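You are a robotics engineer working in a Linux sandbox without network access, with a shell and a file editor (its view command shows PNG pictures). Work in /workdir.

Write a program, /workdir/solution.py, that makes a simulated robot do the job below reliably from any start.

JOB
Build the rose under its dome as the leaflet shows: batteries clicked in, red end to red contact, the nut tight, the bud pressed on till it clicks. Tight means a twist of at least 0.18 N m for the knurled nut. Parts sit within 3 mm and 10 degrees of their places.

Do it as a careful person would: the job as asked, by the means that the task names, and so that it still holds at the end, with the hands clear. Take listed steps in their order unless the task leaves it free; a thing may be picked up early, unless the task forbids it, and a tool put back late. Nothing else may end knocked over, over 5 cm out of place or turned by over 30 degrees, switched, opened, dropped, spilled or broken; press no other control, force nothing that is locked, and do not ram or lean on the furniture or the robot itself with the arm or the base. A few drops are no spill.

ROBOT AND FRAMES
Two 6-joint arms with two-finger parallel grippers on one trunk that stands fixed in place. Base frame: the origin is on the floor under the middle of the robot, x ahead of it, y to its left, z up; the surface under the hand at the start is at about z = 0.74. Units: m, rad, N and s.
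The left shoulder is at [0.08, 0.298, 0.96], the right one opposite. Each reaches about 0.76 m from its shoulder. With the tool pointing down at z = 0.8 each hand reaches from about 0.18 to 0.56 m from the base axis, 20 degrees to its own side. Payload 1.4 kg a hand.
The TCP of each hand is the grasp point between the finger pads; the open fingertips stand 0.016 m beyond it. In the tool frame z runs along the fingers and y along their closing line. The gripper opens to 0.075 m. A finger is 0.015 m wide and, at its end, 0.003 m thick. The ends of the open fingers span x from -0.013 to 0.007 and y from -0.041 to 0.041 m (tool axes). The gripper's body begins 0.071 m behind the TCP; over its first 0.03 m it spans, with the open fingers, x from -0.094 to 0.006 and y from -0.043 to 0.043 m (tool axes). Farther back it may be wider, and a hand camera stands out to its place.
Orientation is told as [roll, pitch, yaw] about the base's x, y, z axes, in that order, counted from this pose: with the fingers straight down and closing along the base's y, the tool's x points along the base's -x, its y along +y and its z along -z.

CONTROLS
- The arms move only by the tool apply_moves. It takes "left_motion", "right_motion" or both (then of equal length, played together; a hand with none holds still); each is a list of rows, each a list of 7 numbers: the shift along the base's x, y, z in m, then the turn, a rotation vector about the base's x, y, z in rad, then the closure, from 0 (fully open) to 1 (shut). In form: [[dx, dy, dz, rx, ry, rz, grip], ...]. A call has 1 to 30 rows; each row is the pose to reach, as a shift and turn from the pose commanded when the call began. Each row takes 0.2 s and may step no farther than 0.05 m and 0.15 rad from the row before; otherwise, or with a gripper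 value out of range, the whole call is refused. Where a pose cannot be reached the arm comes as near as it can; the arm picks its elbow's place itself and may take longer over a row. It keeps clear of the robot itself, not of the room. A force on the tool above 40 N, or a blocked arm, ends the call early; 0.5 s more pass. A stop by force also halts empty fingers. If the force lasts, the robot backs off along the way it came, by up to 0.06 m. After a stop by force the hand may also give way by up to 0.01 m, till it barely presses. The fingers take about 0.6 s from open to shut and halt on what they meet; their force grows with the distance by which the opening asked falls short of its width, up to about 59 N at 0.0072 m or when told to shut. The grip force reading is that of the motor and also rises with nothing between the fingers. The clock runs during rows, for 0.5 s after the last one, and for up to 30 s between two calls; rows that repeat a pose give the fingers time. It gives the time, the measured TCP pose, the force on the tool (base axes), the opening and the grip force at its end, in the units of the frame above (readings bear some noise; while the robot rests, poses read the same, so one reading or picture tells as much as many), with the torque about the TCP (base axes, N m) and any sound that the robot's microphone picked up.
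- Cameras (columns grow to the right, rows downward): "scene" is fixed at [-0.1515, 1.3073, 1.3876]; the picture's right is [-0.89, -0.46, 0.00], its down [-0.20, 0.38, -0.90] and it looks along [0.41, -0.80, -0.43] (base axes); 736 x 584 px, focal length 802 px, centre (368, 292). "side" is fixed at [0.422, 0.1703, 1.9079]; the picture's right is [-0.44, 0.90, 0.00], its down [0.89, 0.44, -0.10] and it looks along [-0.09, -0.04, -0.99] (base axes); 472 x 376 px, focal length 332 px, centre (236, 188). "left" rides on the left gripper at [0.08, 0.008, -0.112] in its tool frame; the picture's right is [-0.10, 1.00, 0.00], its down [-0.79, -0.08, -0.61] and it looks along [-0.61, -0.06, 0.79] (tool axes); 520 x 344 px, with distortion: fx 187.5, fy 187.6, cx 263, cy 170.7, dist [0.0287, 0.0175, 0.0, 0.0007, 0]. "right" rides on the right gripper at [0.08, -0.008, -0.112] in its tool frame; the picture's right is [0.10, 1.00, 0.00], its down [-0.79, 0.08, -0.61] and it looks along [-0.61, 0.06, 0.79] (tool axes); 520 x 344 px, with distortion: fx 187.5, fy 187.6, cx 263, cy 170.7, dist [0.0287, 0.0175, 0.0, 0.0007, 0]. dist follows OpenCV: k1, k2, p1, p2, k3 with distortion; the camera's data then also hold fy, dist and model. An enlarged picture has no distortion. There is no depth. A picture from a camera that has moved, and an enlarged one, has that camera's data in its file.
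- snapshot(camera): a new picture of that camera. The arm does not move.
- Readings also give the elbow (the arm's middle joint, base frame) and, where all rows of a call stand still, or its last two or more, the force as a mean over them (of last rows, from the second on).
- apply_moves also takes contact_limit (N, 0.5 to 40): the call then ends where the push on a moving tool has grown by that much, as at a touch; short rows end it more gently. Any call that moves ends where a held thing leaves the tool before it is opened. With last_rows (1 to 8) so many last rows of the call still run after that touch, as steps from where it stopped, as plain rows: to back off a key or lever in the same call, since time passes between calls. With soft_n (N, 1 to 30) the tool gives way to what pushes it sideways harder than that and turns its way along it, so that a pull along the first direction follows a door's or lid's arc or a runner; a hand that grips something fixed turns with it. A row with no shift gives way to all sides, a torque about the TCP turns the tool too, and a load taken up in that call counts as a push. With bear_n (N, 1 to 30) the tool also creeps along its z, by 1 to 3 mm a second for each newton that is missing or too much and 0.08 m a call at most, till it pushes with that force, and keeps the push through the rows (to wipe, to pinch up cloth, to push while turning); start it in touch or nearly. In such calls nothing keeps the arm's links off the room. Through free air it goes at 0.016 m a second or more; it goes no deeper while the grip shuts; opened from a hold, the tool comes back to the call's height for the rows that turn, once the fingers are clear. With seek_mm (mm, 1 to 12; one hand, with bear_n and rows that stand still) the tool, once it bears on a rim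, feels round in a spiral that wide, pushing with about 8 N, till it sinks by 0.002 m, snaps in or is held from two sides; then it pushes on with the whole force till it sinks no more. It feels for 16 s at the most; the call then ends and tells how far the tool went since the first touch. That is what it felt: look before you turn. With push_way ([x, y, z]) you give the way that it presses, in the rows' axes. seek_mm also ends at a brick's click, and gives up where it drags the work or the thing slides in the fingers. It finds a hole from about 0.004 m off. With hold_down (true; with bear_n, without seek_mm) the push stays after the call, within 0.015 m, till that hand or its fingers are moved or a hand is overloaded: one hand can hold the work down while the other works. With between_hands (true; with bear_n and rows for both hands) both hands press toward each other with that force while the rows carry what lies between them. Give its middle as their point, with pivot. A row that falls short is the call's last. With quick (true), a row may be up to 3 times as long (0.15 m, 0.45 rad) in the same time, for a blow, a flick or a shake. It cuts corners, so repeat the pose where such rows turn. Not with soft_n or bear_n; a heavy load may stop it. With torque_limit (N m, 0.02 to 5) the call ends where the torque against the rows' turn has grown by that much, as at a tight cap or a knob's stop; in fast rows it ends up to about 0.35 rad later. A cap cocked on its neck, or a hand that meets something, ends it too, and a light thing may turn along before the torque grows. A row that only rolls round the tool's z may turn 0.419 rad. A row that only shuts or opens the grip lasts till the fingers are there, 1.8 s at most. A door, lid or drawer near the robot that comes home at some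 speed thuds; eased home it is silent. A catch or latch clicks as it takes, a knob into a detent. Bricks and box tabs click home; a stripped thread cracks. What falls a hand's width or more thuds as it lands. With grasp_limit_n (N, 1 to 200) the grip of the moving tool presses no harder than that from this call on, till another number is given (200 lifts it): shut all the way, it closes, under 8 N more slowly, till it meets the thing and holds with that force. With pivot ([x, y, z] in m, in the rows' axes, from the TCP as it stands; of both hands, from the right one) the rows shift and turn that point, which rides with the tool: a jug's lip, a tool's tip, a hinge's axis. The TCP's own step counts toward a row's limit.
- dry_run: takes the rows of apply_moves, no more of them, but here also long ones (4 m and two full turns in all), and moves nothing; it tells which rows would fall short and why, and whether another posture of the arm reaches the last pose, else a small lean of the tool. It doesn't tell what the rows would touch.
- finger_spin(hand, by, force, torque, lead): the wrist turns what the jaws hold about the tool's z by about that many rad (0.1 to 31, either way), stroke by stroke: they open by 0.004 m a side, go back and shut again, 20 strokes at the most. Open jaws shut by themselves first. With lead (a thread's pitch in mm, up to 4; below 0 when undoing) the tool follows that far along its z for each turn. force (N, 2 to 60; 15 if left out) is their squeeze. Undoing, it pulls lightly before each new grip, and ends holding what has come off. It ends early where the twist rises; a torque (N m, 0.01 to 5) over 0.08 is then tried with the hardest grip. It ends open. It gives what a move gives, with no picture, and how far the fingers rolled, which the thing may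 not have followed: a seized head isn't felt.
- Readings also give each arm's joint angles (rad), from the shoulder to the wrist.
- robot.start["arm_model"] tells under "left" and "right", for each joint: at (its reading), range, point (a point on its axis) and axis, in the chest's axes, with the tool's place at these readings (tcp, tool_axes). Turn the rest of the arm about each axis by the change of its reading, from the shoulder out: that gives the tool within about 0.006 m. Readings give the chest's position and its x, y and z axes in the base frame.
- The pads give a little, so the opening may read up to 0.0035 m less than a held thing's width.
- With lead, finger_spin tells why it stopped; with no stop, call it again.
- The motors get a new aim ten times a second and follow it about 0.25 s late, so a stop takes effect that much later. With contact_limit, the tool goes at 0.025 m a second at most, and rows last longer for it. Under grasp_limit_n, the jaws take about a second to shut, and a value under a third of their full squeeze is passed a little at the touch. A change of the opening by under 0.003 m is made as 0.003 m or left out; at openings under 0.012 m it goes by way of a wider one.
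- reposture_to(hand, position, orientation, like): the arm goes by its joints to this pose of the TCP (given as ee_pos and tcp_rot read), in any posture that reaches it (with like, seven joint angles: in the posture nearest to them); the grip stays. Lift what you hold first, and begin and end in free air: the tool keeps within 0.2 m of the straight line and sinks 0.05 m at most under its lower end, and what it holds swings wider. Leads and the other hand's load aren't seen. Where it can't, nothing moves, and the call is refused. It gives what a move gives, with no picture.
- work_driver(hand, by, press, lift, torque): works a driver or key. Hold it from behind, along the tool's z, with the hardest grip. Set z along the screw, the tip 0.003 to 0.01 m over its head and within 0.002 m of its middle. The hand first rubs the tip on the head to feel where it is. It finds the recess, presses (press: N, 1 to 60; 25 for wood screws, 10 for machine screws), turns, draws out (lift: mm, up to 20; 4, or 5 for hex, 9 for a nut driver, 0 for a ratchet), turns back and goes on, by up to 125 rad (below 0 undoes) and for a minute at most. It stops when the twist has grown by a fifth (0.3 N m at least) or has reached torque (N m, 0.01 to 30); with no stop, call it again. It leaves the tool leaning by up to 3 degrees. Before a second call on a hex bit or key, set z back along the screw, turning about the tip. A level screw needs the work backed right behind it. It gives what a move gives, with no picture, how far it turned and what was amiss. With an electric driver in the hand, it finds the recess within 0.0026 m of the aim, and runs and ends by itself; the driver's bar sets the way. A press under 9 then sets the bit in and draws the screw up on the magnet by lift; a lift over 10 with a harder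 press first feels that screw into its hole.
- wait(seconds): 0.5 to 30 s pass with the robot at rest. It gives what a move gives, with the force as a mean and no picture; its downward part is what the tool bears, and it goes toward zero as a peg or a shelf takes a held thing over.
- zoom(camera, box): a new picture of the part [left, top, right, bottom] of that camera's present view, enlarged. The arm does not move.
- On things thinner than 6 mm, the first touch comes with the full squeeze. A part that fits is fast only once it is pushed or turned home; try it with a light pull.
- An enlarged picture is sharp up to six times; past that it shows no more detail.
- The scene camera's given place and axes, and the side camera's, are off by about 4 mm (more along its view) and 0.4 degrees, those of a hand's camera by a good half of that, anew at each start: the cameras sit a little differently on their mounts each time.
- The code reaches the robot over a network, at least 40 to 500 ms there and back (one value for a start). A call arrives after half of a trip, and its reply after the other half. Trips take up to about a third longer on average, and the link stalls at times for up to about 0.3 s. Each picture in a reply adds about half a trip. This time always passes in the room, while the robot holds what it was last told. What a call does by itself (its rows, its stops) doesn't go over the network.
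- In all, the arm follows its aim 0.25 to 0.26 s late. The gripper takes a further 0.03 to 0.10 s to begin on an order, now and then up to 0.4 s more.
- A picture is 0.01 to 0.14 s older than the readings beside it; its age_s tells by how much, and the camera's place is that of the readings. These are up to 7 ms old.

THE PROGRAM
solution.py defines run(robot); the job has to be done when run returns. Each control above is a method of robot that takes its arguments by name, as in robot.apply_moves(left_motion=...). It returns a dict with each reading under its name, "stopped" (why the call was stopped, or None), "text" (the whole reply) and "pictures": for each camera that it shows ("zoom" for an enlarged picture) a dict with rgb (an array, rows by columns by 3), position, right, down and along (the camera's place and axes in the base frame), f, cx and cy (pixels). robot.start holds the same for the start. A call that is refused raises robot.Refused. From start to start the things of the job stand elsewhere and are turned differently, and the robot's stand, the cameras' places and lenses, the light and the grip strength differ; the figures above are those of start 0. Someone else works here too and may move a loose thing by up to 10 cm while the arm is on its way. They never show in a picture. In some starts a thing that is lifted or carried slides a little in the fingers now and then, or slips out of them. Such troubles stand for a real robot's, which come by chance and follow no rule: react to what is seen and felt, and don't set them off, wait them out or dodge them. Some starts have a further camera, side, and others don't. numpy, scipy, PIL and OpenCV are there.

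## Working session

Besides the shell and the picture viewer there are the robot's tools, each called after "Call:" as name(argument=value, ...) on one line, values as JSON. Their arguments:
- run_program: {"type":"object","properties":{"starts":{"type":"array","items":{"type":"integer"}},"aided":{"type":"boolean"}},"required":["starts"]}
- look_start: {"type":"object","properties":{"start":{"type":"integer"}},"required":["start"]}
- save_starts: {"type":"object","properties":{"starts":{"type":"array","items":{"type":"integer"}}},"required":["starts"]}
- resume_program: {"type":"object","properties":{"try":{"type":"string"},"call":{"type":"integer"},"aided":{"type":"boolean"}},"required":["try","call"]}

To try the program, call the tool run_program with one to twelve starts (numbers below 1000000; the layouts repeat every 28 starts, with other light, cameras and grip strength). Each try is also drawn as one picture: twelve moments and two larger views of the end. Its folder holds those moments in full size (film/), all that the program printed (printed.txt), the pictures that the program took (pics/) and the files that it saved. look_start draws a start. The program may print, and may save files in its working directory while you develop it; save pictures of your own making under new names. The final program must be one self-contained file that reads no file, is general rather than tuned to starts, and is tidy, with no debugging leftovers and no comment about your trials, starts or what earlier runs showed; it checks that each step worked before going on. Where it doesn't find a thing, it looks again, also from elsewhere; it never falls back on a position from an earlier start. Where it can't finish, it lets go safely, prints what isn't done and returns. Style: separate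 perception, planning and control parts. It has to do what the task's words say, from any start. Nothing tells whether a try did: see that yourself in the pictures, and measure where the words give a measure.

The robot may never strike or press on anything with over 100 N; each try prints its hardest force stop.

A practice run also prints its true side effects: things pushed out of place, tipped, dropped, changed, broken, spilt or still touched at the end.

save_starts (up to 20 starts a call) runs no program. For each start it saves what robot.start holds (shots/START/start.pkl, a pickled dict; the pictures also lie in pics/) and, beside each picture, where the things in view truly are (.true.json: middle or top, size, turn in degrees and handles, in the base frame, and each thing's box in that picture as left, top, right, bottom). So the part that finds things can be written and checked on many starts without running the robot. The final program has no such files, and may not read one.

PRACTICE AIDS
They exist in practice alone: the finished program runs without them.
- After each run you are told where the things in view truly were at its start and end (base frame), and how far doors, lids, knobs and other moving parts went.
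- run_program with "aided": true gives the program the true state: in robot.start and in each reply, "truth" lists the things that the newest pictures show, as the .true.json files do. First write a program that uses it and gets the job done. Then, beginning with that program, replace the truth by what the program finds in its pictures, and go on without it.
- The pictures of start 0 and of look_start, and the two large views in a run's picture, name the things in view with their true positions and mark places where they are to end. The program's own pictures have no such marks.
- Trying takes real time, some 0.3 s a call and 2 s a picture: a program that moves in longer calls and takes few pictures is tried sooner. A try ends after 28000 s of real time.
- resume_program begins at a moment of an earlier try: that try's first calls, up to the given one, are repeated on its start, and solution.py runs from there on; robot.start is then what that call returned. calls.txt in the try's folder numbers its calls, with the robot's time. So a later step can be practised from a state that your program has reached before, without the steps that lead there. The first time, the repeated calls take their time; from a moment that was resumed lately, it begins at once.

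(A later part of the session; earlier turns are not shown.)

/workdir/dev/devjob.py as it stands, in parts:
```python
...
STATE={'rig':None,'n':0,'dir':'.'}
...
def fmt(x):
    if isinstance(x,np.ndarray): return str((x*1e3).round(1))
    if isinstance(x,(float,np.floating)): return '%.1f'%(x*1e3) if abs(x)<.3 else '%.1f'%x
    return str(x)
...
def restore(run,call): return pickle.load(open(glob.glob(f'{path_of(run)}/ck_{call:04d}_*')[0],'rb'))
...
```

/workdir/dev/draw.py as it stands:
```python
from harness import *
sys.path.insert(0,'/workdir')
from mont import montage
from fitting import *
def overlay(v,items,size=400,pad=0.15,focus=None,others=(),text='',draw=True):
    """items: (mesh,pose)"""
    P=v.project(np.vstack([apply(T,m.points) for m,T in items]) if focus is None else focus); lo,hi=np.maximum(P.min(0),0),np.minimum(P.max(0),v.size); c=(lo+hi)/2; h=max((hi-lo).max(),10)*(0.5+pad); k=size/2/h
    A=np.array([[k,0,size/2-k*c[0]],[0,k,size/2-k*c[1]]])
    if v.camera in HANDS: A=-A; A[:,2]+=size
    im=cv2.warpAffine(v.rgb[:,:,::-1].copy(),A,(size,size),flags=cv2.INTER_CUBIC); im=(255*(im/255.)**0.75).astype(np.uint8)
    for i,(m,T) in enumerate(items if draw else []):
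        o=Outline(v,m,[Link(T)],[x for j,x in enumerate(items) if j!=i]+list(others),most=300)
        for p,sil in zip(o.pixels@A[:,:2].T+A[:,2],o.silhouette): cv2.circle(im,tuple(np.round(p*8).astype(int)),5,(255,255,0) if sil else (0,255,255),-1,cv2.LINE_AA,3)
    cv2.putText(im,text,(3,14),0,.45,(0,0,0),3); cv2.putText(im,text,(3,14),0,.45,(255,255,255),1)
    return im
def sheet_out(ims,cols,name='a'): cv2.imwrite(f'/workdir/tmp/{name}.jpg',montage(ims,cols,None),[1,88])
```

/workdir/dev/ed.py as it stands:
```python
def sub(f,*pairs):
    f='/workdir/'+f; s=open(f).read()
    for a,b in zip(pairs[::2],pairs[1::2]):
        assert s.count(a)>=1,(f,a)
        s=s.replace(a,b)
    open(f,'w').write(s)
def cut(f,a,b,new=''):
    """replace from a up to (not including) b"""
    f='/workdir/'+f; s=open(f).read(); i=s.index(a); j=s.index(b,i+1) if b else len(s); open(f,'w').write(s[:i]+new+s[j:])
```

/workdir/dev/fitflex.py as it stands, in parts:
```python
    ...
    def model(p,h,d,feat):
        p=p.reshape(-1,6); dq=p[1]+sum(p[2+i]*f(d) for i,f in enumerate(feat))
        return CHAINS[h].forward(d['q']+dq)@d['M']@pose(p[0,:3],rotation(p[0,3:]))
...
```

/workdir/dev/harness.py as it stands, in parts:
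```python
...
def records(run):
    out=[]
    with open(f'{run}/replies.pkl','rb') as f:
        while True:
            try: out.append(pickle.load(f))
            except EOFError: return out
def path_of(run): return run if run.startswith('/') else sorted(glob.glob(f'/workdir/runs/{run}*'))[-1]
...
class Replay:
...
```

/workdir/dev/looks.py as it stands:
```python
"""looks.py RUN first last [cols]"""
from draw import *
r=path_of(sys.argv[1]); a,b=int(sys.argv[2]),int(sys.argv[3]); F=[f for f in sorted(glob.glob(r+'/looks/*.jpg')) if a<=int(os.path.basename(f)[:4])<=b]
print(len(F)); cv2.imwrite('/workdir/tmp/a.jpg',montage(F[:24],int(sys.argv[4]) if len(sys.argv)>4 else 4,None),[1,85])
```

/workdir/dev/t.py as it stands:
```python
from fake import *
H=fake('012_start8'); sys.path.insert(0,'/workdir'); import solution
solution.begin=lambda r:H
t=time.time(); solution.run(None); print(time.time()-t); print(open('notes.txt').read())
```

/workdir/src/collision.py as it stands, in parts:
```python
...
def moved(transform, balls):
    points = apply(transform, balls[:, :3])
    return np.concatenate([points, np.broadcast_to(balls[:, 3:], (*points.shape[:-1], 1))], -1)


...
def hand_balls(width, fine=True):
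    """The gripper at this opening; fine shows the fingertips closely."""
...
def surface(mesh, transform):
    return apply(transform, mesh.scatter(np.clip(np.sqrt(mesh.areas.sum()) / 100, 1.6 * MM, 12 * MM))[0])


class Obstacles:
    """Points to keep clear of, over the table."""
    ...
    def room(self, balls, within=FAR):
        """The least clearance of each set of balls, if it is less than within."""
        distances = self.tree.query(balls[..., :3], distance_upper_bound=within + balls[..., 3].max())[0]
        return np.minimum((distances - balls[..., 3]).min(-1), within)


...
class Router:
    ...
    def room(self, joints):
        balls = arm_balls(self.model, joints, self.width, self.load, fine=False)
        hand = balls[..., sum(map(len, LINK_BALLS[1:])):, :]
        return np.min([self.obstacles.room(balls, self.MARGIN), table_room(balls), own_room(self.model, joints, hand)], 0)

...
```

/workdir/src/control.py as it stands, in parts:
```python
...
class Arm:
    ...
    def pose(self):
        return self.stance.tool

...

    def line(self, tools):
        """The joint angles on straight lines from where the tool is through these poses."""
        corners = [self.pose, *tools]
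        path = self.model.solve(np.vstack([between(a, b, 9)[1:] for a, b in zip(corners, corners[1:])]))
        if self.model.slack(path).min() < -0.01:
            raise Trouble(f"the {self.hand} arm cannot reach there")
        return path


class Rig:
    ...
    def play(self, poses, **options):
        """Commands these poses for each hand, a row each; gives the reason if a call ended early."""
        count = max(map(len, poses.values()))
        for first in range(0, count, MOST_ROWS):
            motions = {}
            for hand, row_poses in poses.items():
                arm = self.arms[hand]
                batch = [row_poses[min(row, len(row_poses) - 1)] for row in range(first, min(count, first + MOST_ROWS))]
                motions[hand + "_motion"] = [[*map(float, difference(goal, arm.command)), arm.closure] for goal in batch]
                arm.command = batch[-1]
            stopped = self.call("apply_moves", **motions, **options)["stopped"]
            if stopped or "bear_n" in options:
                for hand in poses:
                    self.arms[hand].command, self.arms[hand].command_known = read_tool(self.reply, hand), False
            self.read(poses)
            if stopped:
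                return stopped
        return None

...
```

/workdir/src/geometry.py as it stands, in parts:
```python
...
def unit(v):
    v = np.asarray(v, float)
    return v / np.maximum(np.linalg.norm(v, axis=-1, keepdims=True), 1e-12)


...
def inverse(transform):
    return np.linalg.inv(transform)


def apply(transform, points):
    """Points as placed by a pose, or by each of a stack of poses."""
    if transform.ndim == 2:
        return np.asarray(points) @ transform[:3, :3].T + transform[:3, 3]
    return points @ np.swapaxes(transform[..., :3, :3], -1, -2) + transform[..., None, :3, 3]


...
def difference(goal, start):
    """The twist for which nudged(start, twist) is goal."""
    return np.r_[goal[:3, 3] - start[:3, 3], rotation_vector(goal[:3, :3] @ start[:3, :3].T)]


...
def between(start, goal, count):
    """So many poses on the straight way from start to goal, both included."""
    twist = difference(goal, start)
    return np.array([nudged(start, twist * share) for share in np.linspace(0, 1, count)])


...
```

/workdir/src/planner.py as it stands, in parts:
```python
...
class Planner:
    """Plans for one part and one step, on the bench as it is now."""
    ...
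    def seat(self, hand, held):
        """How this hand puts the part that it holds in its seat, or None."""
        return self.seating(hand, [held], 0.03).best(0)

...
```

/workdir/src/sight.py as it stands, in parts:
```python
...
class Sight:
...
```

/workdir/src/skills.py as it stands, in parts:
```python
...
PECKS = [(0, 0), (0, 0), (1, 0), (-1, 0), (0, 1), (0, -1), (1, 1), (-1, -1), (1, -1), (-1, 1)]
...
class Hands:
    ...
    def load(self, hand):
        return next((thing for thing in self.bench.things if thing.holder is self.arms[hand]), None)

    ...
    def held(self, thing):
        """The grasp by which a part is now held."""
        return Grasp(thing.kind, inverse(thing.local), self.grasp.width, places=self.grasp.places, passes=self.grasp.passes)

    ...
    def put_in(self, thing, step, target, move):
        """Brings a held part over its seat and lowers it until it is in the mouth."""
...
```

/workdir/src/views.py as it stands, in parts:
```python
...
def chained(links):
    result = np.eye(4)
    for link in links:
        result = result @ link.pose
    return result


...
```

```bash
cd /workdir && export OMP_NUM_THREADS=1 && python - <<'E'
import sys; sys.path.insert(0,'dev')
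from ed import *
sub('src/control.py','''    def line(self, tools):''','''    def within_limits(self, poses):
        """These commands, with more put in where a row would be too long."""
        rows = [self.command]
        for goal in poses:
            step = difference(goal, rows[-1])
            parts = int(max(np.linalg.norm(step[:3]) / 0.049, np.linalg.norm(step[3:]) / 0.147)) + 1
            rows += [*between(rows[-1], goal, parts + 1)[1:-1], goal] if parts > 1 else [goal]
        return rows[1:]

    def line(self, tools):''','''        count = max(map(len, poses.values()))
''','''        poses = {hand: self.arms[hand].within_limits(goals) for hand, goals in poses.items()}
        count = max(map(len, poses.values()))
''')
E
timeout 500 python dev/t.py 2>&1 | tail -30
```

```text
click
4.158570766448975
[0 0s] plan battery right 4.2 2.1
[4 6s] before pick battery 0.90 d[0. 0. 0. 0. 0. 0.]
[8 12s] at grasp [ 2.4 4.5 4.3 9.3 -6.3 3.5]
[9 13s] shut 14.0 0
[11 15s] hold battery 0.90 d[ 0. 0. 0. -0. 0. 0.]
[18 30s] before pick battery 0.90 d[ 0. 0. 0. -0. 0. 0.]
[22 36s] at grasp [ 4.2 2.2 7.2 -3.8 -14.1 0. ]
[23 37s] shut 14.0 0
[25 39s] hold battery 0.90 d[ 0. 0. 0. 0. 0. -0.]
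[29 49s] aim battery 0.90 d[ 0. 0. -0. 0. 0. -0.] base 0.90 d[ 0. 0. 0. -0. 0. -0.]
[33 55s] over 3.4 [-4.8 0.8 -8.8]
[34 55s] aim battery 0.90 d[ 0. 0. 0. 0. 0. -0.] base 0.90 d[ 0. 0. 0. -0. 0. -0.]
[38 61s] over 4.9 [-4.6 0.8 -8.4]
[39 62s] aim battery 0.90 d[ 0. 0. 0. 0. 0. -0.] base 0.90 d[ 0. 0. 0. -0. 0. -0.]
[43 68s] over 4.7 [-4.6 0.8 -8.4]
[44 69s] lowered [ 0.9 -1.1 0.5] 12.0
[46 72s] press 5 [-11.8 -6.9 -15.1] [-11.8 -6.9 -15.1] True
[48 75s] press 10 [-20.7 -16.8 -30.6] [-20.8 -16.8 -30.6] True
[50 78s] press 15 [-36. -20.9 -46.8] [-36.3 -20.9 -46.9] True
[52 81s] press 20 [-47.8 -33.2 -61.5] [-47.9 -33.2 -61.5] True
[54 85s] press 25 [-63.9 -37.8 -74.9] [-64. -37.8 -74.9] True
[56 90s] press 30 [-76.7 -50.1 -87.4] [-76.8 -50.1 -87.5] True
[57 90s] aim battery 0.90 d[ 0. 0. 0. 0. 0. -0.] base 0.90 d[ 0. 0. 0. -0. 0. -0.]
```

Call:
run_program(starts=[2,8])

```text
start 2: the program ran to its end; ended at 154 s after 134 calls; force stops 0; side effects: none; picture: runs/014_start2/film.png
truly, at the start (base frame, m): dome base middle [0.461, -0.224, 0.767], turned -85.0 degrees; battery cover middle [0.395, -0.491, 0.747], turned 11.0 degrees; rose stem middle [0.488, -0.065, 0.799], turned -90.0 degrees; rose leaf middle [0.295, 0.12, 0.75], turned -45.0 degrees; rose leaf middle [0.327, -0.245, 0.745], turned -153.0 degrees; rose leaf middle [0.297, -0.142, 0.745], turned -113.0 degrees; rose calyx middle [0.358, -0.035, 0.761], turned 80.0 degrees; outer petal middle [0.445, 0.133, 0.751], turned 3.0 degrees; outer petal middle [0.538, -0.116, 0.744], turned 6.0 degrees; outer petal middle [0.62, 0.167, 0.744], turned 25.0 degrees; outer petal middle [0.468, 0.267, 0.744], turned -143.0 degrees; large petal ring middle [0.662, 0.05, 0.76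], turned -166.0 degrees; small petal ring middle [0.274, 0.204, 0.757], turned -85.0 degrees; clear dome middle [0.58, -0.509, 0.831], turned 139.0 degrees; battery middle [0.607, -0.21, 0.747], turned 106.0 degrees; battery middle [0.508, -0.344, 0.747], turned -39.0 degrees
truly, at the end (base frame, m): dome base middle [0.461, -0.223, 0.767], turned -84.0 degrees; battery cover middle [0.395, -0.491, 0.747], turned 11.0 degrees; rose stem middle [0.488, -0.065, 0.799], turned -90.0 degrees; rose leaf middle [0.295, 0.12, 0.75], turned -45.0 degrees; rose leaf middle [0.327, -0.245, 0.745], turned -153.0 degrees; rose leaf middle [0.297, -0.142, 0.745], turned -113.0 degrees; rose calyx middle [0.358, -0.035, 0.761], turned 80.0 degrees; outer petal middle [0.445, 0.133, 0.751], turned 3.0 degrees; outer petal middle [0.538, -0.116, 0.744], turned 6.0 degrees; outer petal middle [0.62, 0.167, 0.744], turned 25.0 degrees; outer petal middle [0.468, 0.267, 0.744], turned -143.0 degrees; large petal ring middle [0.662, 0.05, 0.76], turned -166.0 degrees; small petal ring middle [0.274, 0.204, 0.757], turned -85.0 degrees; clear dome middle [0.58, -0.509, 0.831], turned 139.0 degrees; battery middle [0.607, -0.21, 0.747], turned 106.0 degrees; battery middle [0.49, -0.221, 0.761], turned -85.0 degrees
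t: 150.1
left_ee_pos: [0.2481, 0.3811, 1.1648]
left_tcp_rot: [0.0, -0.818, 0.405]
left_force: [-0.1, -0.3, -0.2]
left_torque: [0.02, -0.05, 0.0]
left_width: 0.0154
left_grip_force: 0.1
left_joint angles: [-0.407, -0.559, 0.0, 1.592, 1.292, 1.569, -0.002]
left_elbow: [-0.05, 0.252, 1.1839]
right_ee_pos: [0.491, -0.2186, 0.7706]
right_tcp_rot: [-0.269, -0.007, -1.472]
right_force: [1.5, 0.2, 1.7]
right_torque: [-0.04, 0.05, 0.03]
right_width: 0.0127
right_grip_force: 53.7
right_joint angles: [0.089, 1.127, 0.0, 0.967, 1.314, 1.58, 1.564]
right_elbow: [0.317, -0.2768, 1.0728]
right joints allow a turn about the tool's z of: [0.349, -0.873]
chest position: [0.0, -0.0001, 0.9599]
chest axes: [[1.0, 0.0, 0.0], [0.0, 1.0, 0.0], [0.0, 0.0, 1.0]]

start 8: the program ran to its end; ended at 138 s after 145 calls; force stops 0; side effects: rs cell2 is still touched; picture: runs/014_start8/film.png
truly, at the start (base frame, m): dome base middle [0.475, -0.146, 0.767], turned -87.0 degrees; battery cover middle [0.392, -0.504, 0.747], turned -97.0 degrees; rose stem middle [0.488, -0.017, 0.799], turned -93.0 degrees; rose leaf middle [0.543, 0.296, 0.745], turned 110.0 degrees; rose leaf middle [0.263, 0.037, 0.749], turned -139.0 degrees; rose leaf middle [0.303, -0.143, 0.745], turned 171.0 degrees; rose calyx middle [0.409, 0.051, 0.761], turned -95.0 degrees; outer petal middle [0.447, 0.158, 0.744], turned -93.0 degrees; outer petal middle [0.373, 0.274, 0.744], turned 100.0 degrees; outer petal middle [0.579, -0.229, 0.744], turned 66.0 degrees; outer petal middle [0.603, 0.015, 0.744], turned -87.0 degrees; large petal ring middle [0.668, 0.203, 0.76], turned 8.0 degrees; small petal ring middle [0.661, 0.112, 0.757], turned -118.0 degrees; clear dome middle [0.586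, -0.419, 0.831], turned 178.0 degrees; battery middle [0.548, -0.29, 0.747], turned -65.0 degrees; battery middle [0.311, -0.217, 0.747], turned 44.0 degrees
truly, at the end (base frame, m): dome base middle [0.475, -0.146, 0.767], turned -87.0 degrees; battery cover middle [0.392, -0.504, 0.747], turned -97.0 degrees; rose stem middle [0.488, -0.017, 0.799], turned -93.0 degrees; rose leaf middle [0.543, 0.296, 0.745], turned 110.0 degrees; rose leaf middle [0.263, 0.037, 0.749], turned -139.0 degrees; rose leaf middle [0.303, -0.143, 0.745], turned 171.0 degrees; rose calyx middle [0.409, 0.051, 0.761], turned -95.0 degrees; outer petal middle [0.447, 0.158, 0.744], turned -93.0 degrees; outer petal middle [0.373, 0.274, 0.744], turned 100.0 degrees; outer petal middle [0.579, -0.229, 0.744], turned 66.0 degrees; outer petal middle [0.603, 0.015, 0.744], turned -87.0 degrees; large petal ring middle [0.668, 0.203, 0.76], turned 8.0 degrees; small petal ring middle [0.661, 0.112, 0.757], turned -118.0 degrees; clear dome middle [0.586, -0.419, 0.831], turned 178.0 degrees; battery middle [0.548, -0.29, 0.747], turned -65.0 degrees; battery middle [0.502, -0.15, 0.775], turned -87.0 degrees
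```

```bash
cd /workdir && cat runs/014_start2/notes.txt runs/014_start8/notes.txt; head -5 runs/014_start2/printed.txt; python dev/looks.py 014_start2 0 200
```

```text
[103 0s] plan battery right 4.2 1.1
[106 0s] before pick battery 0.79 d[ 1.4 1.1 -0.7 -2.1 8.7 0. ]
[108 114s] at grasp [-0. 0.1 0.4 -1.1 -1. 0.5]
[109 115s] shut 12.7 53.9
[111 0s] hold battery 0.80 d[ 0.5 -0.2 -0.2 5.6 12.9 0. ]
[115 0s] aim battery 0.72 d[ -0.4 -0. -0.3 5.4 -28.7 0. ] base 0.68 d[-0.2 -0.8 -0. -1.7 -0.1 9.1]
[116 125s] over 2.9 [-0.3 0.4 0.4]
[117 0s] aim battery 0.74 d[ 0.7 0.1 0.4 -1.5 -10.3 0. ] base 0.68 d[-0.8 -0.8 -0. -1.1 -0.4 -2.1]
[118 127s] over 0.6 [-0.3 0.1 -0.3]
[119 129s] lowered [ 1.9 -0.7 5.6] 12.0
[121 132s] press 5 [ 1.6 -0.7 2.9] [ 0.5 -1.2 2.9] False
[123 135s] press 10 [ 0.9 -0. -2.6] [-0.1 -0. -2.4] False
[125 138s] press 15 [ 1.6 -1.2 -3.2] [-0.5 1. -2.2] False
[127 142s] press 20 [ 2.1 -1.7 -3.6] [-0.5 -0.1 -2.7] False
[129 146s] press 25 [ 1.2 -0.2 -5. ] [-0.2 -1.8 -2.7] False
[131 150s] press 30 [-0.2 -1.4 -6.8] [-0.3 -0.7 -2.5] False
[132 0s] aim battery 0.73 d[-2.5 -0.2 -0.8 -4.7 5.7 -0. ] base 0.67 d[-0.2 -0.1 -0. -0.2 -0.5 -0.4]
[102 0s] plan battery right 4.1 2.2
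[106 0s] before pick battery 0.82 d[ 1. 1.1 1.7 9.6 -6.6 0. ]
[107 76s] at grasp [ 0.5 -0.9 -0.5 -1.5 2. -6.1]
[108 77s] shut 12.7 58.2
[110 0s] hold battery 0.76 d[-0.9 -0.5 0.2 3.7 8. 0. ]
[117 0s] before pick battery 0.72 d[ 1.1 -0. 2.7 -1.1 4.5 -0. ]
[118 97s] at grasp [ 0.3 0. 0.7 6. -1.7 3.1]
[119 98s] shut 12.5 58.2
[121 0s] hold battery 0.74 d[ -1.3 -0.7 -4.6 4.4 -18.6 0. ]
[129 0s] before pick battery 0.71 d[-1.8 -1.5 -0.3 -1. -2.9 -0. ]
[133 121s] at grasp [ -0.9 -2.3 1.7 -7.3 19.6 -20.2]
[134 122s] shut 12.3 58.0
[136 0s] hold battery 0.79 d[ 0.3 -0.4 0.1 -6.1 -16.9 0. ]
[139 0s] aim battery 0.72 d[ -0.4 0.1 -1.2 4.2 -11.9 0. ] base 0.67 d[ 0.2 -1.1 -0.1 -2.7 -0.8 -4.2]
[143 134s] over 1.2 [ 1.8 -0.6 2. ]
[144 136s] lowered [ 2.4 0.5 10.5] 12.0
[145 138s] the battery does not go in
t: 150.1
left_ee_pos: [0.2481, 0.3811, 1.1648]
left_tcp_rot: [0.0, -0.818, 0.405]
left_force: [-0.1, -0.3, -0.2]
left_torque: [0.02, -0.05, 0.0]
7
```

View /workdir/tmp/a.jpg

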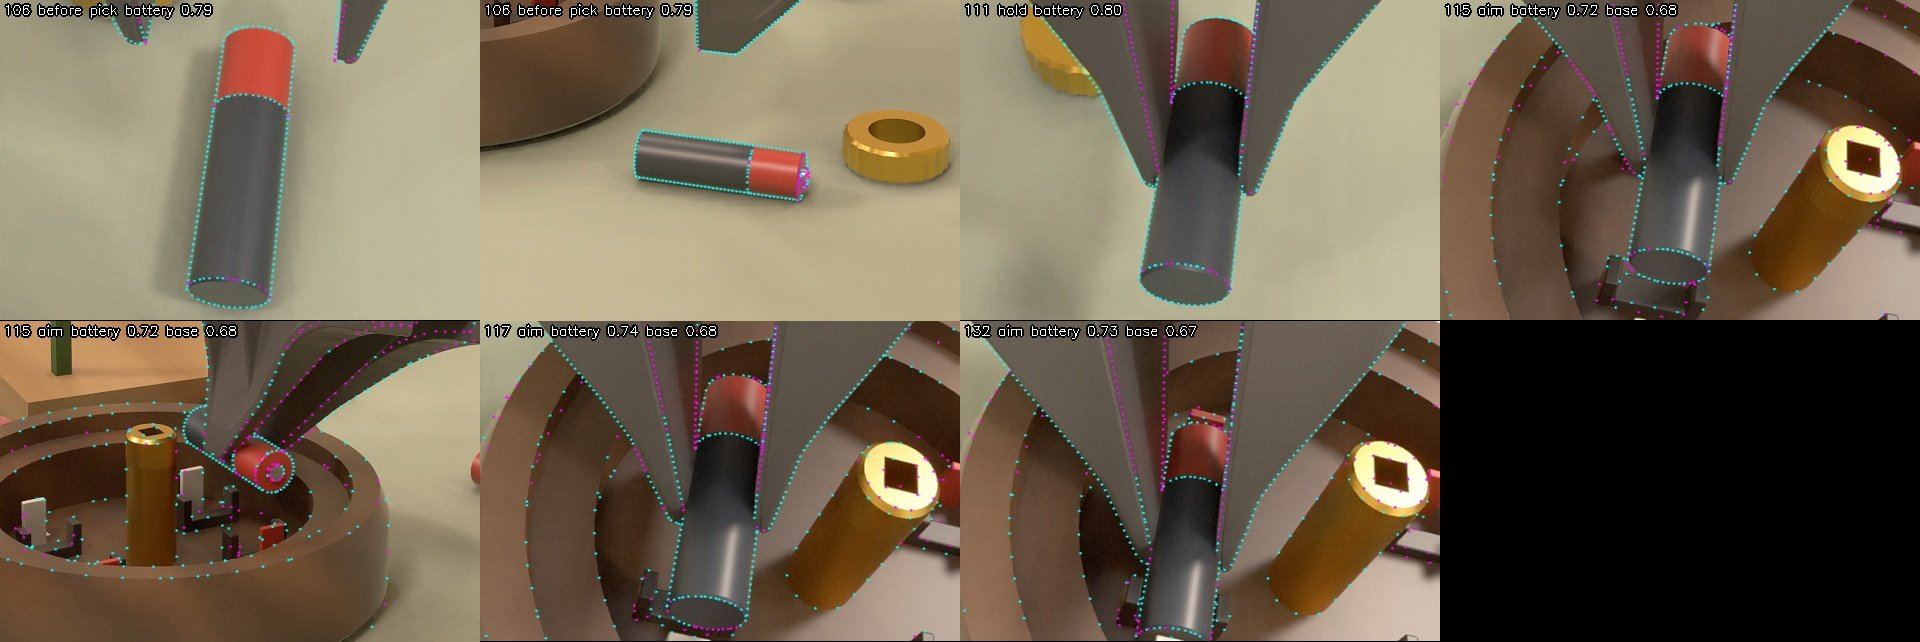

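```bash
cd /workdir && python - <<'E'
import sys; sys.path.insert(0,'dev')
from harness import *
for run in ('014_start2','014_start8'):
  L=records(path_of(run))
  keys=set()
  for n,name,kw,r in L:
    keys|=set(r)
    ex=[l for l in r.get('text','').split('\n') if not l.startswith(('t:','left_','right_','chest','right joints','left joints')) and name=='apply_moves']
    if ex: print(n,ex)
    if n>117 and name=='apply_moves' and run[-1]=='2': print(n,r['t'],r['right_force'],r['right_ee_pos'])
  print(keys)
E
python dev/looks.py 014_start8 112 200
```

```text
118 126.8 [-3.2, -0.5, 0.8] [0.491, -0.2194, 0.7883]
119 129.0 [0.1, -0.2, 0.8] [0.4934, -0.2199, 0.7789]
120 130.6 [4.6, 0.6, 8.1] [0.4927, -0.2196, 0.7751]
121 131.6 [0.4, 0.2, 0.9] [0.4917, -0.22, 0.7764]
122 ['heard: snap']
122 133.4 [-3.9, -1.1, 12.0] [0.4922, -0.2185, 0.7688]
123 134.6 [-2.3, 0.1, 0.6] [0.4911, -0.218, 0.7712]
124 136.6 [-2.2, 0.9, 15.2] [0.4926, -0.2197, 0.768]
125 137.8 [2.2, -0.8, 1.7] [0.4912, -0.2178, 0.7711]
126 140.1 [2.4, 1.1, 18.0] [0.4927, -0.2211, 0.7677]
127 141.5 [4.9, 0.4, 1.9] [0.4913, -0.2196, 0.7707]
128 144.1 [-0.1, 0.8, 23.7] [0.4922, -0.2201, 0.7662]
129 145.7 [-6.0, 0.0, 3.5] [0.4914, -0.2204, 0.7703]
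130 148.5 [1.9, 0.9, 29.5] [0.4905, -0.2197, 0.7643]
131 150.1 [1.5, 0.2, 1.7] [0.491, -0.2186, 0.7706]
133 152.1 [-3.0, -0.4, 2.7] [0.4914, -0.2189, 0.7693]
134 153.9 [-4.6, -0.8, 0.2] [0.4982, -0.219, 0.797]
{'left_grip_force', "left joints allow a turn about the tool's z of", 'pictures', 'right_width', '4.60 times; it has an f, cx and cy of its own', 'right_elbow', "right joints allow a turn about the tool's z of", '2.60 times; it has an f, cx and cy of its own', 'left_force', 'left_elbow', '5.98 times; it has an f, cx and cy of its own', 'arm_model', '6.00 times; it has an f, cx and cy of its own', 'right_ee_pos', 'right_tcp_rot', '2.08 times; it has an f, cx and cy of its own', 'left_torque', 'right_torque', 'stopped', 'left_joint angles', 'left_ee_pos', 'taken', '3.05 times; it has an f, cx and cy of its own', 'heard', '4.21 times; it has an f, cx and cy of its own', 'right_joint angles', 'left_mean force', 'right_mean force', 'right_force', 'text', 'right_grip_force', 'chest position', 'left_tcp_rot', 'chest axes', 't', '4.68 times; it has an f, cx and cy of its own', 'left_width', '5.24 times; it has an f, cx and cy of its own'}
{'left_grip_force', "left joints allow a turn about the tool's z of", 'pictures', 'right_width', 'right_elbow', "right joints allow a turn about the tool's z of", '2.60 times; it has an f, cx and cy of its own', 'left_force', 'left_elbow', '6.01 times; it has an f, cx and cy of its own', '5.09 times; it has an f, cx and cy of its own', '5.16 times; it has an f, cx and cy of its own', 'arm_model', '6.00 times; it has an f, cx and cy of its own', 'right_ee_pos', 'right_tcp_rot', '2.08 times; it has an f, cx and cy of its own', 'left_torque', 'right_torque', 'stopped', 'left_joint angles', 'left_ee_pos', 'taken', '3.05 times; it has an f, cx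 and cy of its own', 'right_joint angles', 'left_mean force', 'right_mean force', 'right_force', '3.85 times; it has an f, cx and cy of its own', 'text', 'right_grip_force', 'chest position', 'left_tcp_rot', 'chest axes', 't', 'left_width'}
7
```

View /workdir/tmp/a.jpg

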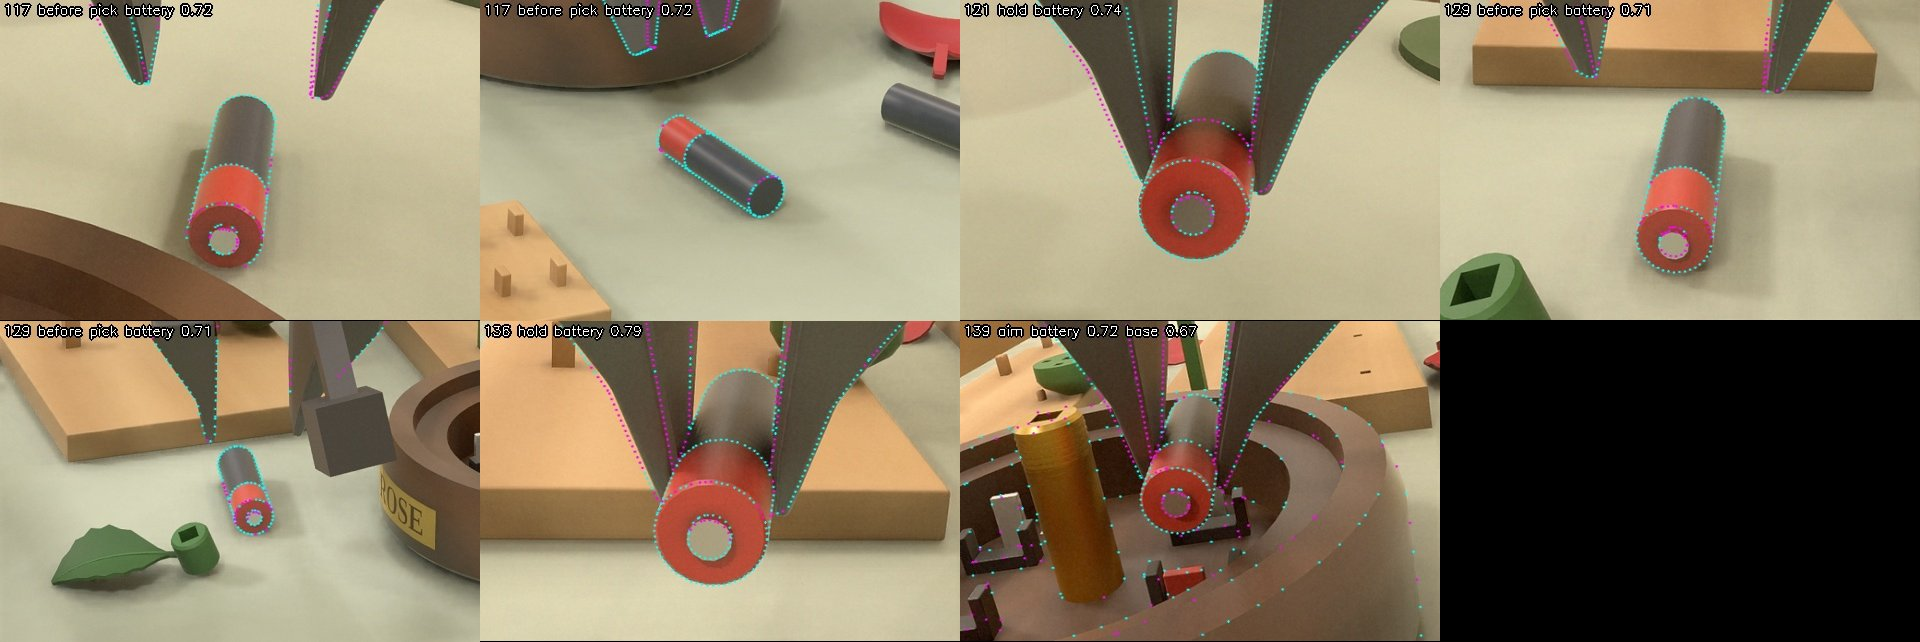

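```bash
cd /workdir && python -c "
import json,glob
f=sorted(glob.glob('shots/8/pics/*scene*.true.json'))[0]
d=json.load(open(f)); print(type(d)); 
for x in (d if isinstance(d,list) else d['things'])[:3]: print(x)
"; ls runs/014_start8 runs/014_start8/pics | tail -32 | tr '\n' ' '; sed -n 1,40p src/calibration.py | sed -n 12,80p; sed -n 38,80p src/calibration.py; sed -n 14,66p src/views.py
```

```text
<class 'dict'>
{'name': 'dome base', 'centre': [0.475, -0.146, 0.767], 'size': [0.152, 0.152, 0.054], 'yaw': -87.0, 'tilt': 0, 'foot_top_z': [0.74, 0.794], 'box': [374, 279, 482, 342]}
{'name': 'battery cover', 'centre': [0.392, -0.504, 0.747], 'size': [0.112, 0.112, 0.014], 'yaw': -97.0, 'tilt': 0, 'foot_top_z': [0.74, 0.754], 'box': [443, 442, 561, 517]}
{'name': 'rose stem', 'centre': [0.488, -0.017, 0.799], 'size': [0.006, 0.006, 0.112], 'yaw': -93.0, 'tilt': 0, 'foot_top_z': [0.743, 0.855], 'box': [400, 224, 406, 279]}
103_zoom.json 103_zoom.png 104_zoom.json 104_zoom.png 105_zoom.json 105_zoom.png 106_zoom.json 106_zoom.png 107_zoom.json 107_zoom.png 108_zoom.json 108_zoom.png 112_zoom.json 112_zoom.png 113_zoom.json 113_zoom.png 118_zoom.json 118_zoom.png 126_zoom.json 126_zoom.png 127_zoom.json 127_zoom.png 131_zoom.json 131_zoom.png 140_zoom.json 140_zoom.png 141_zoom.json 141_zoom.png 149_zoom.json 149_zoom.png 153_zoom.json 153_zoom.png # ----------------------------------------------------------------------------
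# Calibration: the arms' errors and the fixed cameras' places, from pictures of the bench.
# ----------------------------------------------------------------------------


def triangulate(origins, rays):
    """The point nearest to these rays, and how widely they cross."""
    across = np.eye(3) - rays[:, :, None] * rays[:, None, :]
    total = across.sum(0)
    point = np.linalg.solve(total + 1e-9 * np.eye(3), (across @ origins[:, :, None]).sum(0)[:, 0])
    return point, np.linalg.eigvalsh(total)[0] / len(rays)


class Calibration:
    """Bundle adjustment over picture features, with the cameras tied to the arm models."""

    def __init__(self):
        self.arms = {hand: ArmModel(hand) for hand in HANDS}
        self.fixed = {}
        self.views, self.features, self.links = [], [], []
        self.points = np.zeros((0, 3))

    def tool_link(self, stance):
        slopes = stance.model.chain.jacobian(stance.true_joints)
        return Link.upright(stance.tool, (slopes * JOINT_SCATTER ** 2) @ slopes.T + spread(1.2 * MM, 3e-3))

    def place(self, views):
        """Hangs the views on their true poses as far as known; gives the tool link for each stance."""
        stances = {stance for view in views for stance in view.stances.values()}
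    def place(self, views):
        """Hangs the views on their true poses as far as known; gives the tool link for each stance."""
        stances = {stance for view in views for stance in view.stances.values()}
        tools, stands = {stance: self.tool_link(stance) for stance in stances}, {}
        for view in views:
            if view.camera in HANDS:
                view.links = [tools[view.stances[view.camera]], Link(self.arms[view.camera].camera_in_tool)]
            else:
                stand = Link(nudged(view.given, self.fixed.get(view.camera, np.zeros(6))), spread(0.7 * MM, 7e-4))
                view.links = [stands.setdefault(view.camera, stand)]
        return tools

    def pin(self, views):
        """Hangs the views rigidly on their poses as far as known."""
        self.place(views)
        for view in views:
            view.links = [Link(view.pose)]
            view.forget()

    def level(self, bench):
        """Moves the arms and cameras as one, so that what was found at this pose lies at the origin."""
        back = inverse(bench)
        for arm in self.arms.values():
            foot = pose(arm.chain.foot)
            arm.values[arm.FOOT] = difference(back @ arm.foot @ foot, foot)
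        for view in {view.camera: view for view in self.views if view.camera not in HANDS}.values():
            self.fixed[view.camera] = difference(back @ nudged(view.given, self.fixed[view.camera]), view.given)
        self.points = apply(back, self.points)

    def seat_camera(self, hand, views):
        """Finds the hand's camera against its own fingers."""
        arm = self.arms[hand]
        seat = Link(arm.mount, arm.doubt[arm.SEAT, arm.SEAT].copy())
        for view in views:
            view.links = [seat]
        fingers = [Link(np.eye(4))]
        fit = Fit([(view, fingers_shape(view.stances[hand].width), fingers) for view in views],
                  lambda view: [(PALM, np.eye(4))]).solve([6 * MM, 4 * MM, 2 * MM, 1.2 * MM])
        if fit.agreement(fingers[0])[0] > 0.4:
            arm.values[arm.SEAT] = arm.expected[arm.SEAT] = difference(inverse(arm.mount) @ seat.pose, np.eye(4))
            arm.doubt[arm.SEAT, arm.SEAT] = 2 * seat.posterior + spread(0.2 * MM, 1e-3)

    def add(self, view):
class Link:
    """A pose that a fit may change, with what was believed of it before (in its own axes); rigid if no doubt is given."""

    def __init__(self, transform, covariance=None):
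        self.pose = self.expected = transform
        self.covariance = self.posterior = covariance

    @classmethod
    def upright(cls, transform, covariance):
        """A link whose covariance is given in the parent's axes."""
        back = np.kron(np.eye(2), transform[:3, :3].T)
        return cls(transform, back @ covariance @ back.T)


def chained(links):
    result = np.eye(4)
    for link in links:
        result = result @ link.pose
    return result


class View:
    """A picture without distortion; stances tell how the arms stood when it was taken."""

    def __init__(self, camera, picture, stances):
        self.camera, self.stances = camera, stances
        self.rgb = np.ascontiguousarray(picture["rgb"])
        self.focal = float(picture["f"])
        self.centre = np.array([picture["cx"], picture["cy"]]) - 0.5
        self.size = np.array(self.rgb.shape[1::-1])
        if picture.get("dist") is not None:
            flat = np.array([[self.focal, 0, self.centre[0]], [0, self.focal, self.centre[1]], [0, 0, 1]])
            lens = flat.copy()
            lens[1, 1] = picture.get("fy", self.focal)
            maps = cv2.initUndistortRectifyMap(lens, np.array(picture["dist"], float), None, flat,
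                                               tuple(map(int, self.size)), cv2.CV_32FC1)
            self.rgb = cv2.remap(self.rgb, *maps, cv2.INTER_CUBIC, borderMode=cv2.BORDER_REPLICATE)
        self.given = pose(picture["position"], frame(picture["along"], picture["down"]))
        self.links = [Link(self.given)]
        self.palette = None
        self.pyramid = [cv2.GaussianBlur(self.rgb, (0, 0), 0.6)]

    @property
    def pose(self):
        return chained(self.links)

    @cached_property
    def robot(self):
        return robot_shapes(self.stances)

    @cached_property
    def hidden(self):
        return self.covered(self.robot, 3)
```

View /workdir/runs/014_start8/film.png

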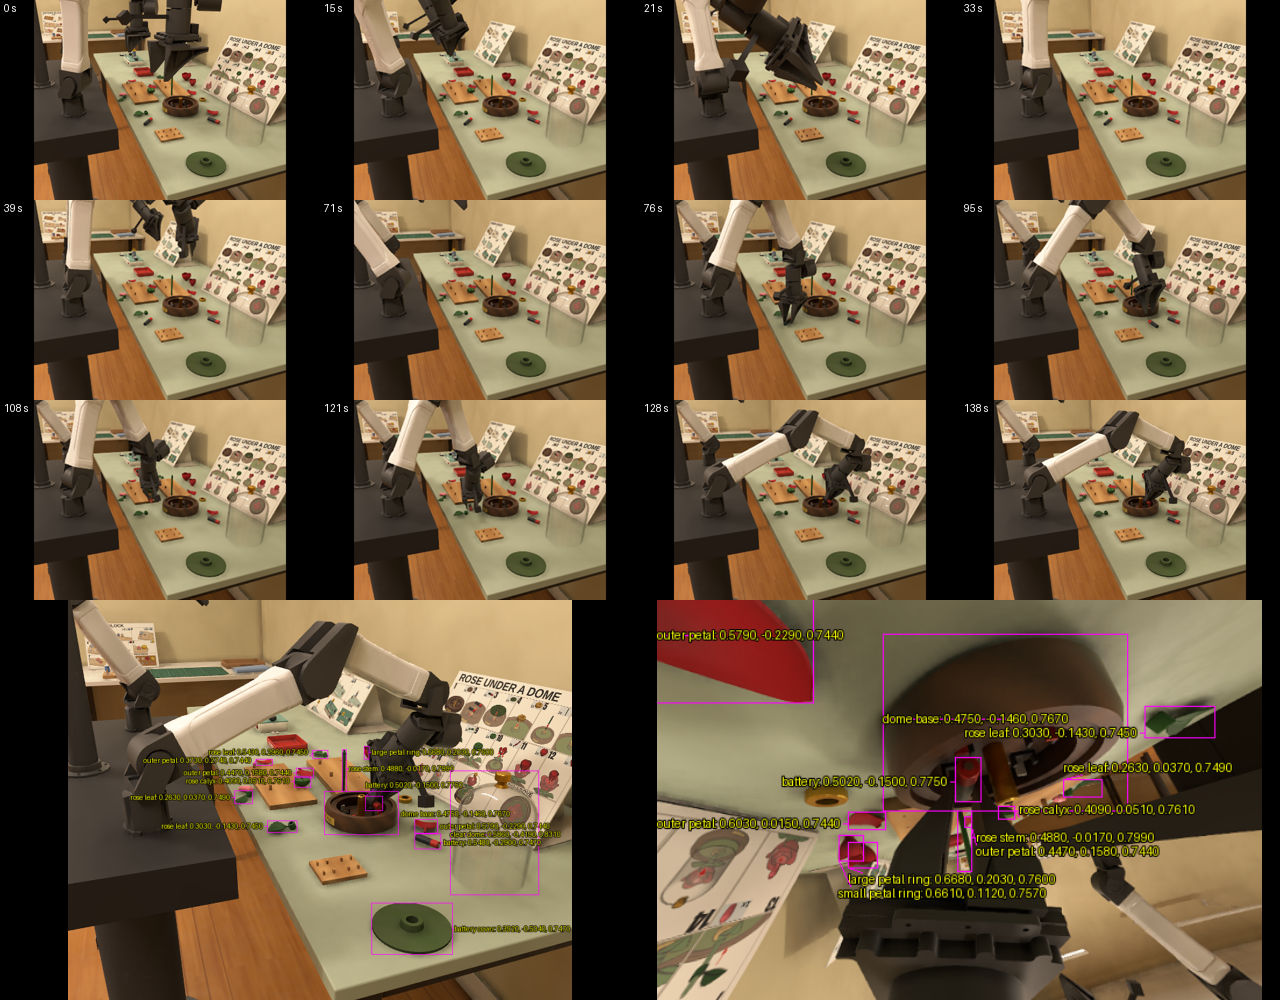

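```bash
cd /workdir && export OMP_NUM_THREADS=1 && cat >> dev/devjob.py <<'E'
def again(run,call):
    """offline: the state at a checkpoint, with the recorded replies to come"""
    H=restore(run,call); H.rig.robot=Replay(run,call); STATE['rig']=H.rig; os.makedirs('/workdir/tmp/off/looks',exist_ok=True); STATE['dir']='/workdir/tmp/off'; open('/workdir/tmp/off/notes.txt','w')
    for f in glob.glob('/workdir/tmp/off/looks/*'): os.remove(f)
    return H
E
cat > dev/t.py <<'E'
from devjob import *
H=again('014_start8',136); b=H.bench; th=H.load('right'); base=b.of(BASE)[0]; arm=H.arms['right']
pl=Planner({h:a.model for h,a in H.arms.items()},b,th,STEPS[1]); p=pl.seat('right',H.held(th)); print(p.cost, p.tool, th.local)
ex=Sight.examine; LK=[]
def ex2(s,*a,**k):
    l=ex(s,*a,**k); LK.append(l); print('tool',[fmt(difference(L.pose,L.expected)) for L in l.tools.values()]); return l
Sight.examine=ex2
PECKS[:]=PECKS[:1]
try: H.put_in(th,STEPS[1],base,p)
except Trouble as e: print(e)
print('bat',th.middle,'base',base.middle,'rel',apply(inverse(base.pose),th.middle))
v=LK[-1].fit.sightings[0][0]; print('to camera',unit(v.pose[:3,3]-th.middle),np.linalg.norm(v.pose[:3,3]-th.middle))
print('seat',fmt(arm.model.values[:6]),'zero',fmt(arm.model.values[6:12]),'foot',fmt(arm.model.values[-6:]))
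ob=Obstacles([surface(*base.shape)]); print('finger room',ob.room(moved(arm.pose,hand_balls(0.0125))))
cv2.imwrite('/workdir/tmp/a.jpg',overlay(v,[(m,chained(l)) for _,m,l in LK[-1].fit.sightings],1100,0.0,focus=box(apply(base.pose,[0,0.02,0.03]),0.045)))
E
timeout 300 python dev/t.py; ls runs/014_start8/film
```

```text
0.9396607444572153 [[-0.1049 -0.9644 -0.2427  0.5085]
 [-0.8254 -0.0518  0.5622 -0.1536]
 [-0.5548  0.2593 -0.7905  0.7718]
 [ 0.      0.      0.      1.    ]] [[-0.5741 -0.005   0.8188 -0.0001]
 [ 0.0001  1.      0.0061 -0.0004]
 [-0.8188  0.0036 -0.5741  0.0137]
 [ 0.      0.      0.      1.    ]]
tool ['[ 0.5  0.1  1.1  1.2 -3.2  0.1]', '[0. 0. 0. 0. 0. 0.]']
the battery does not go in
bat [ 0.5008 -0.1467  0.7714] base [ 0.4756 -0.1474  0.7669] rel [0.0004 0.0253 0.0316]
to camera [ 0.2295 -0.8937  0.3856] 0.15594433175202974
seat [-1.8 -1.7 -3.2 -1.4  2.  -0.6] zero [  6.6   6.4  -1.8  19.5  13.8 -74.4] foot [  7.6   3.    2.   -2.1 -11.9   0. ]
finger room 0.007637026254234862
00_0s.png
01_15s.png
02_21s.png
03_33s.png
04_39s.png
05_71s.png
06_76s.png
07_95s.png
08_108s.png
09_121s.png
10_128s.png
11_138s.png
```

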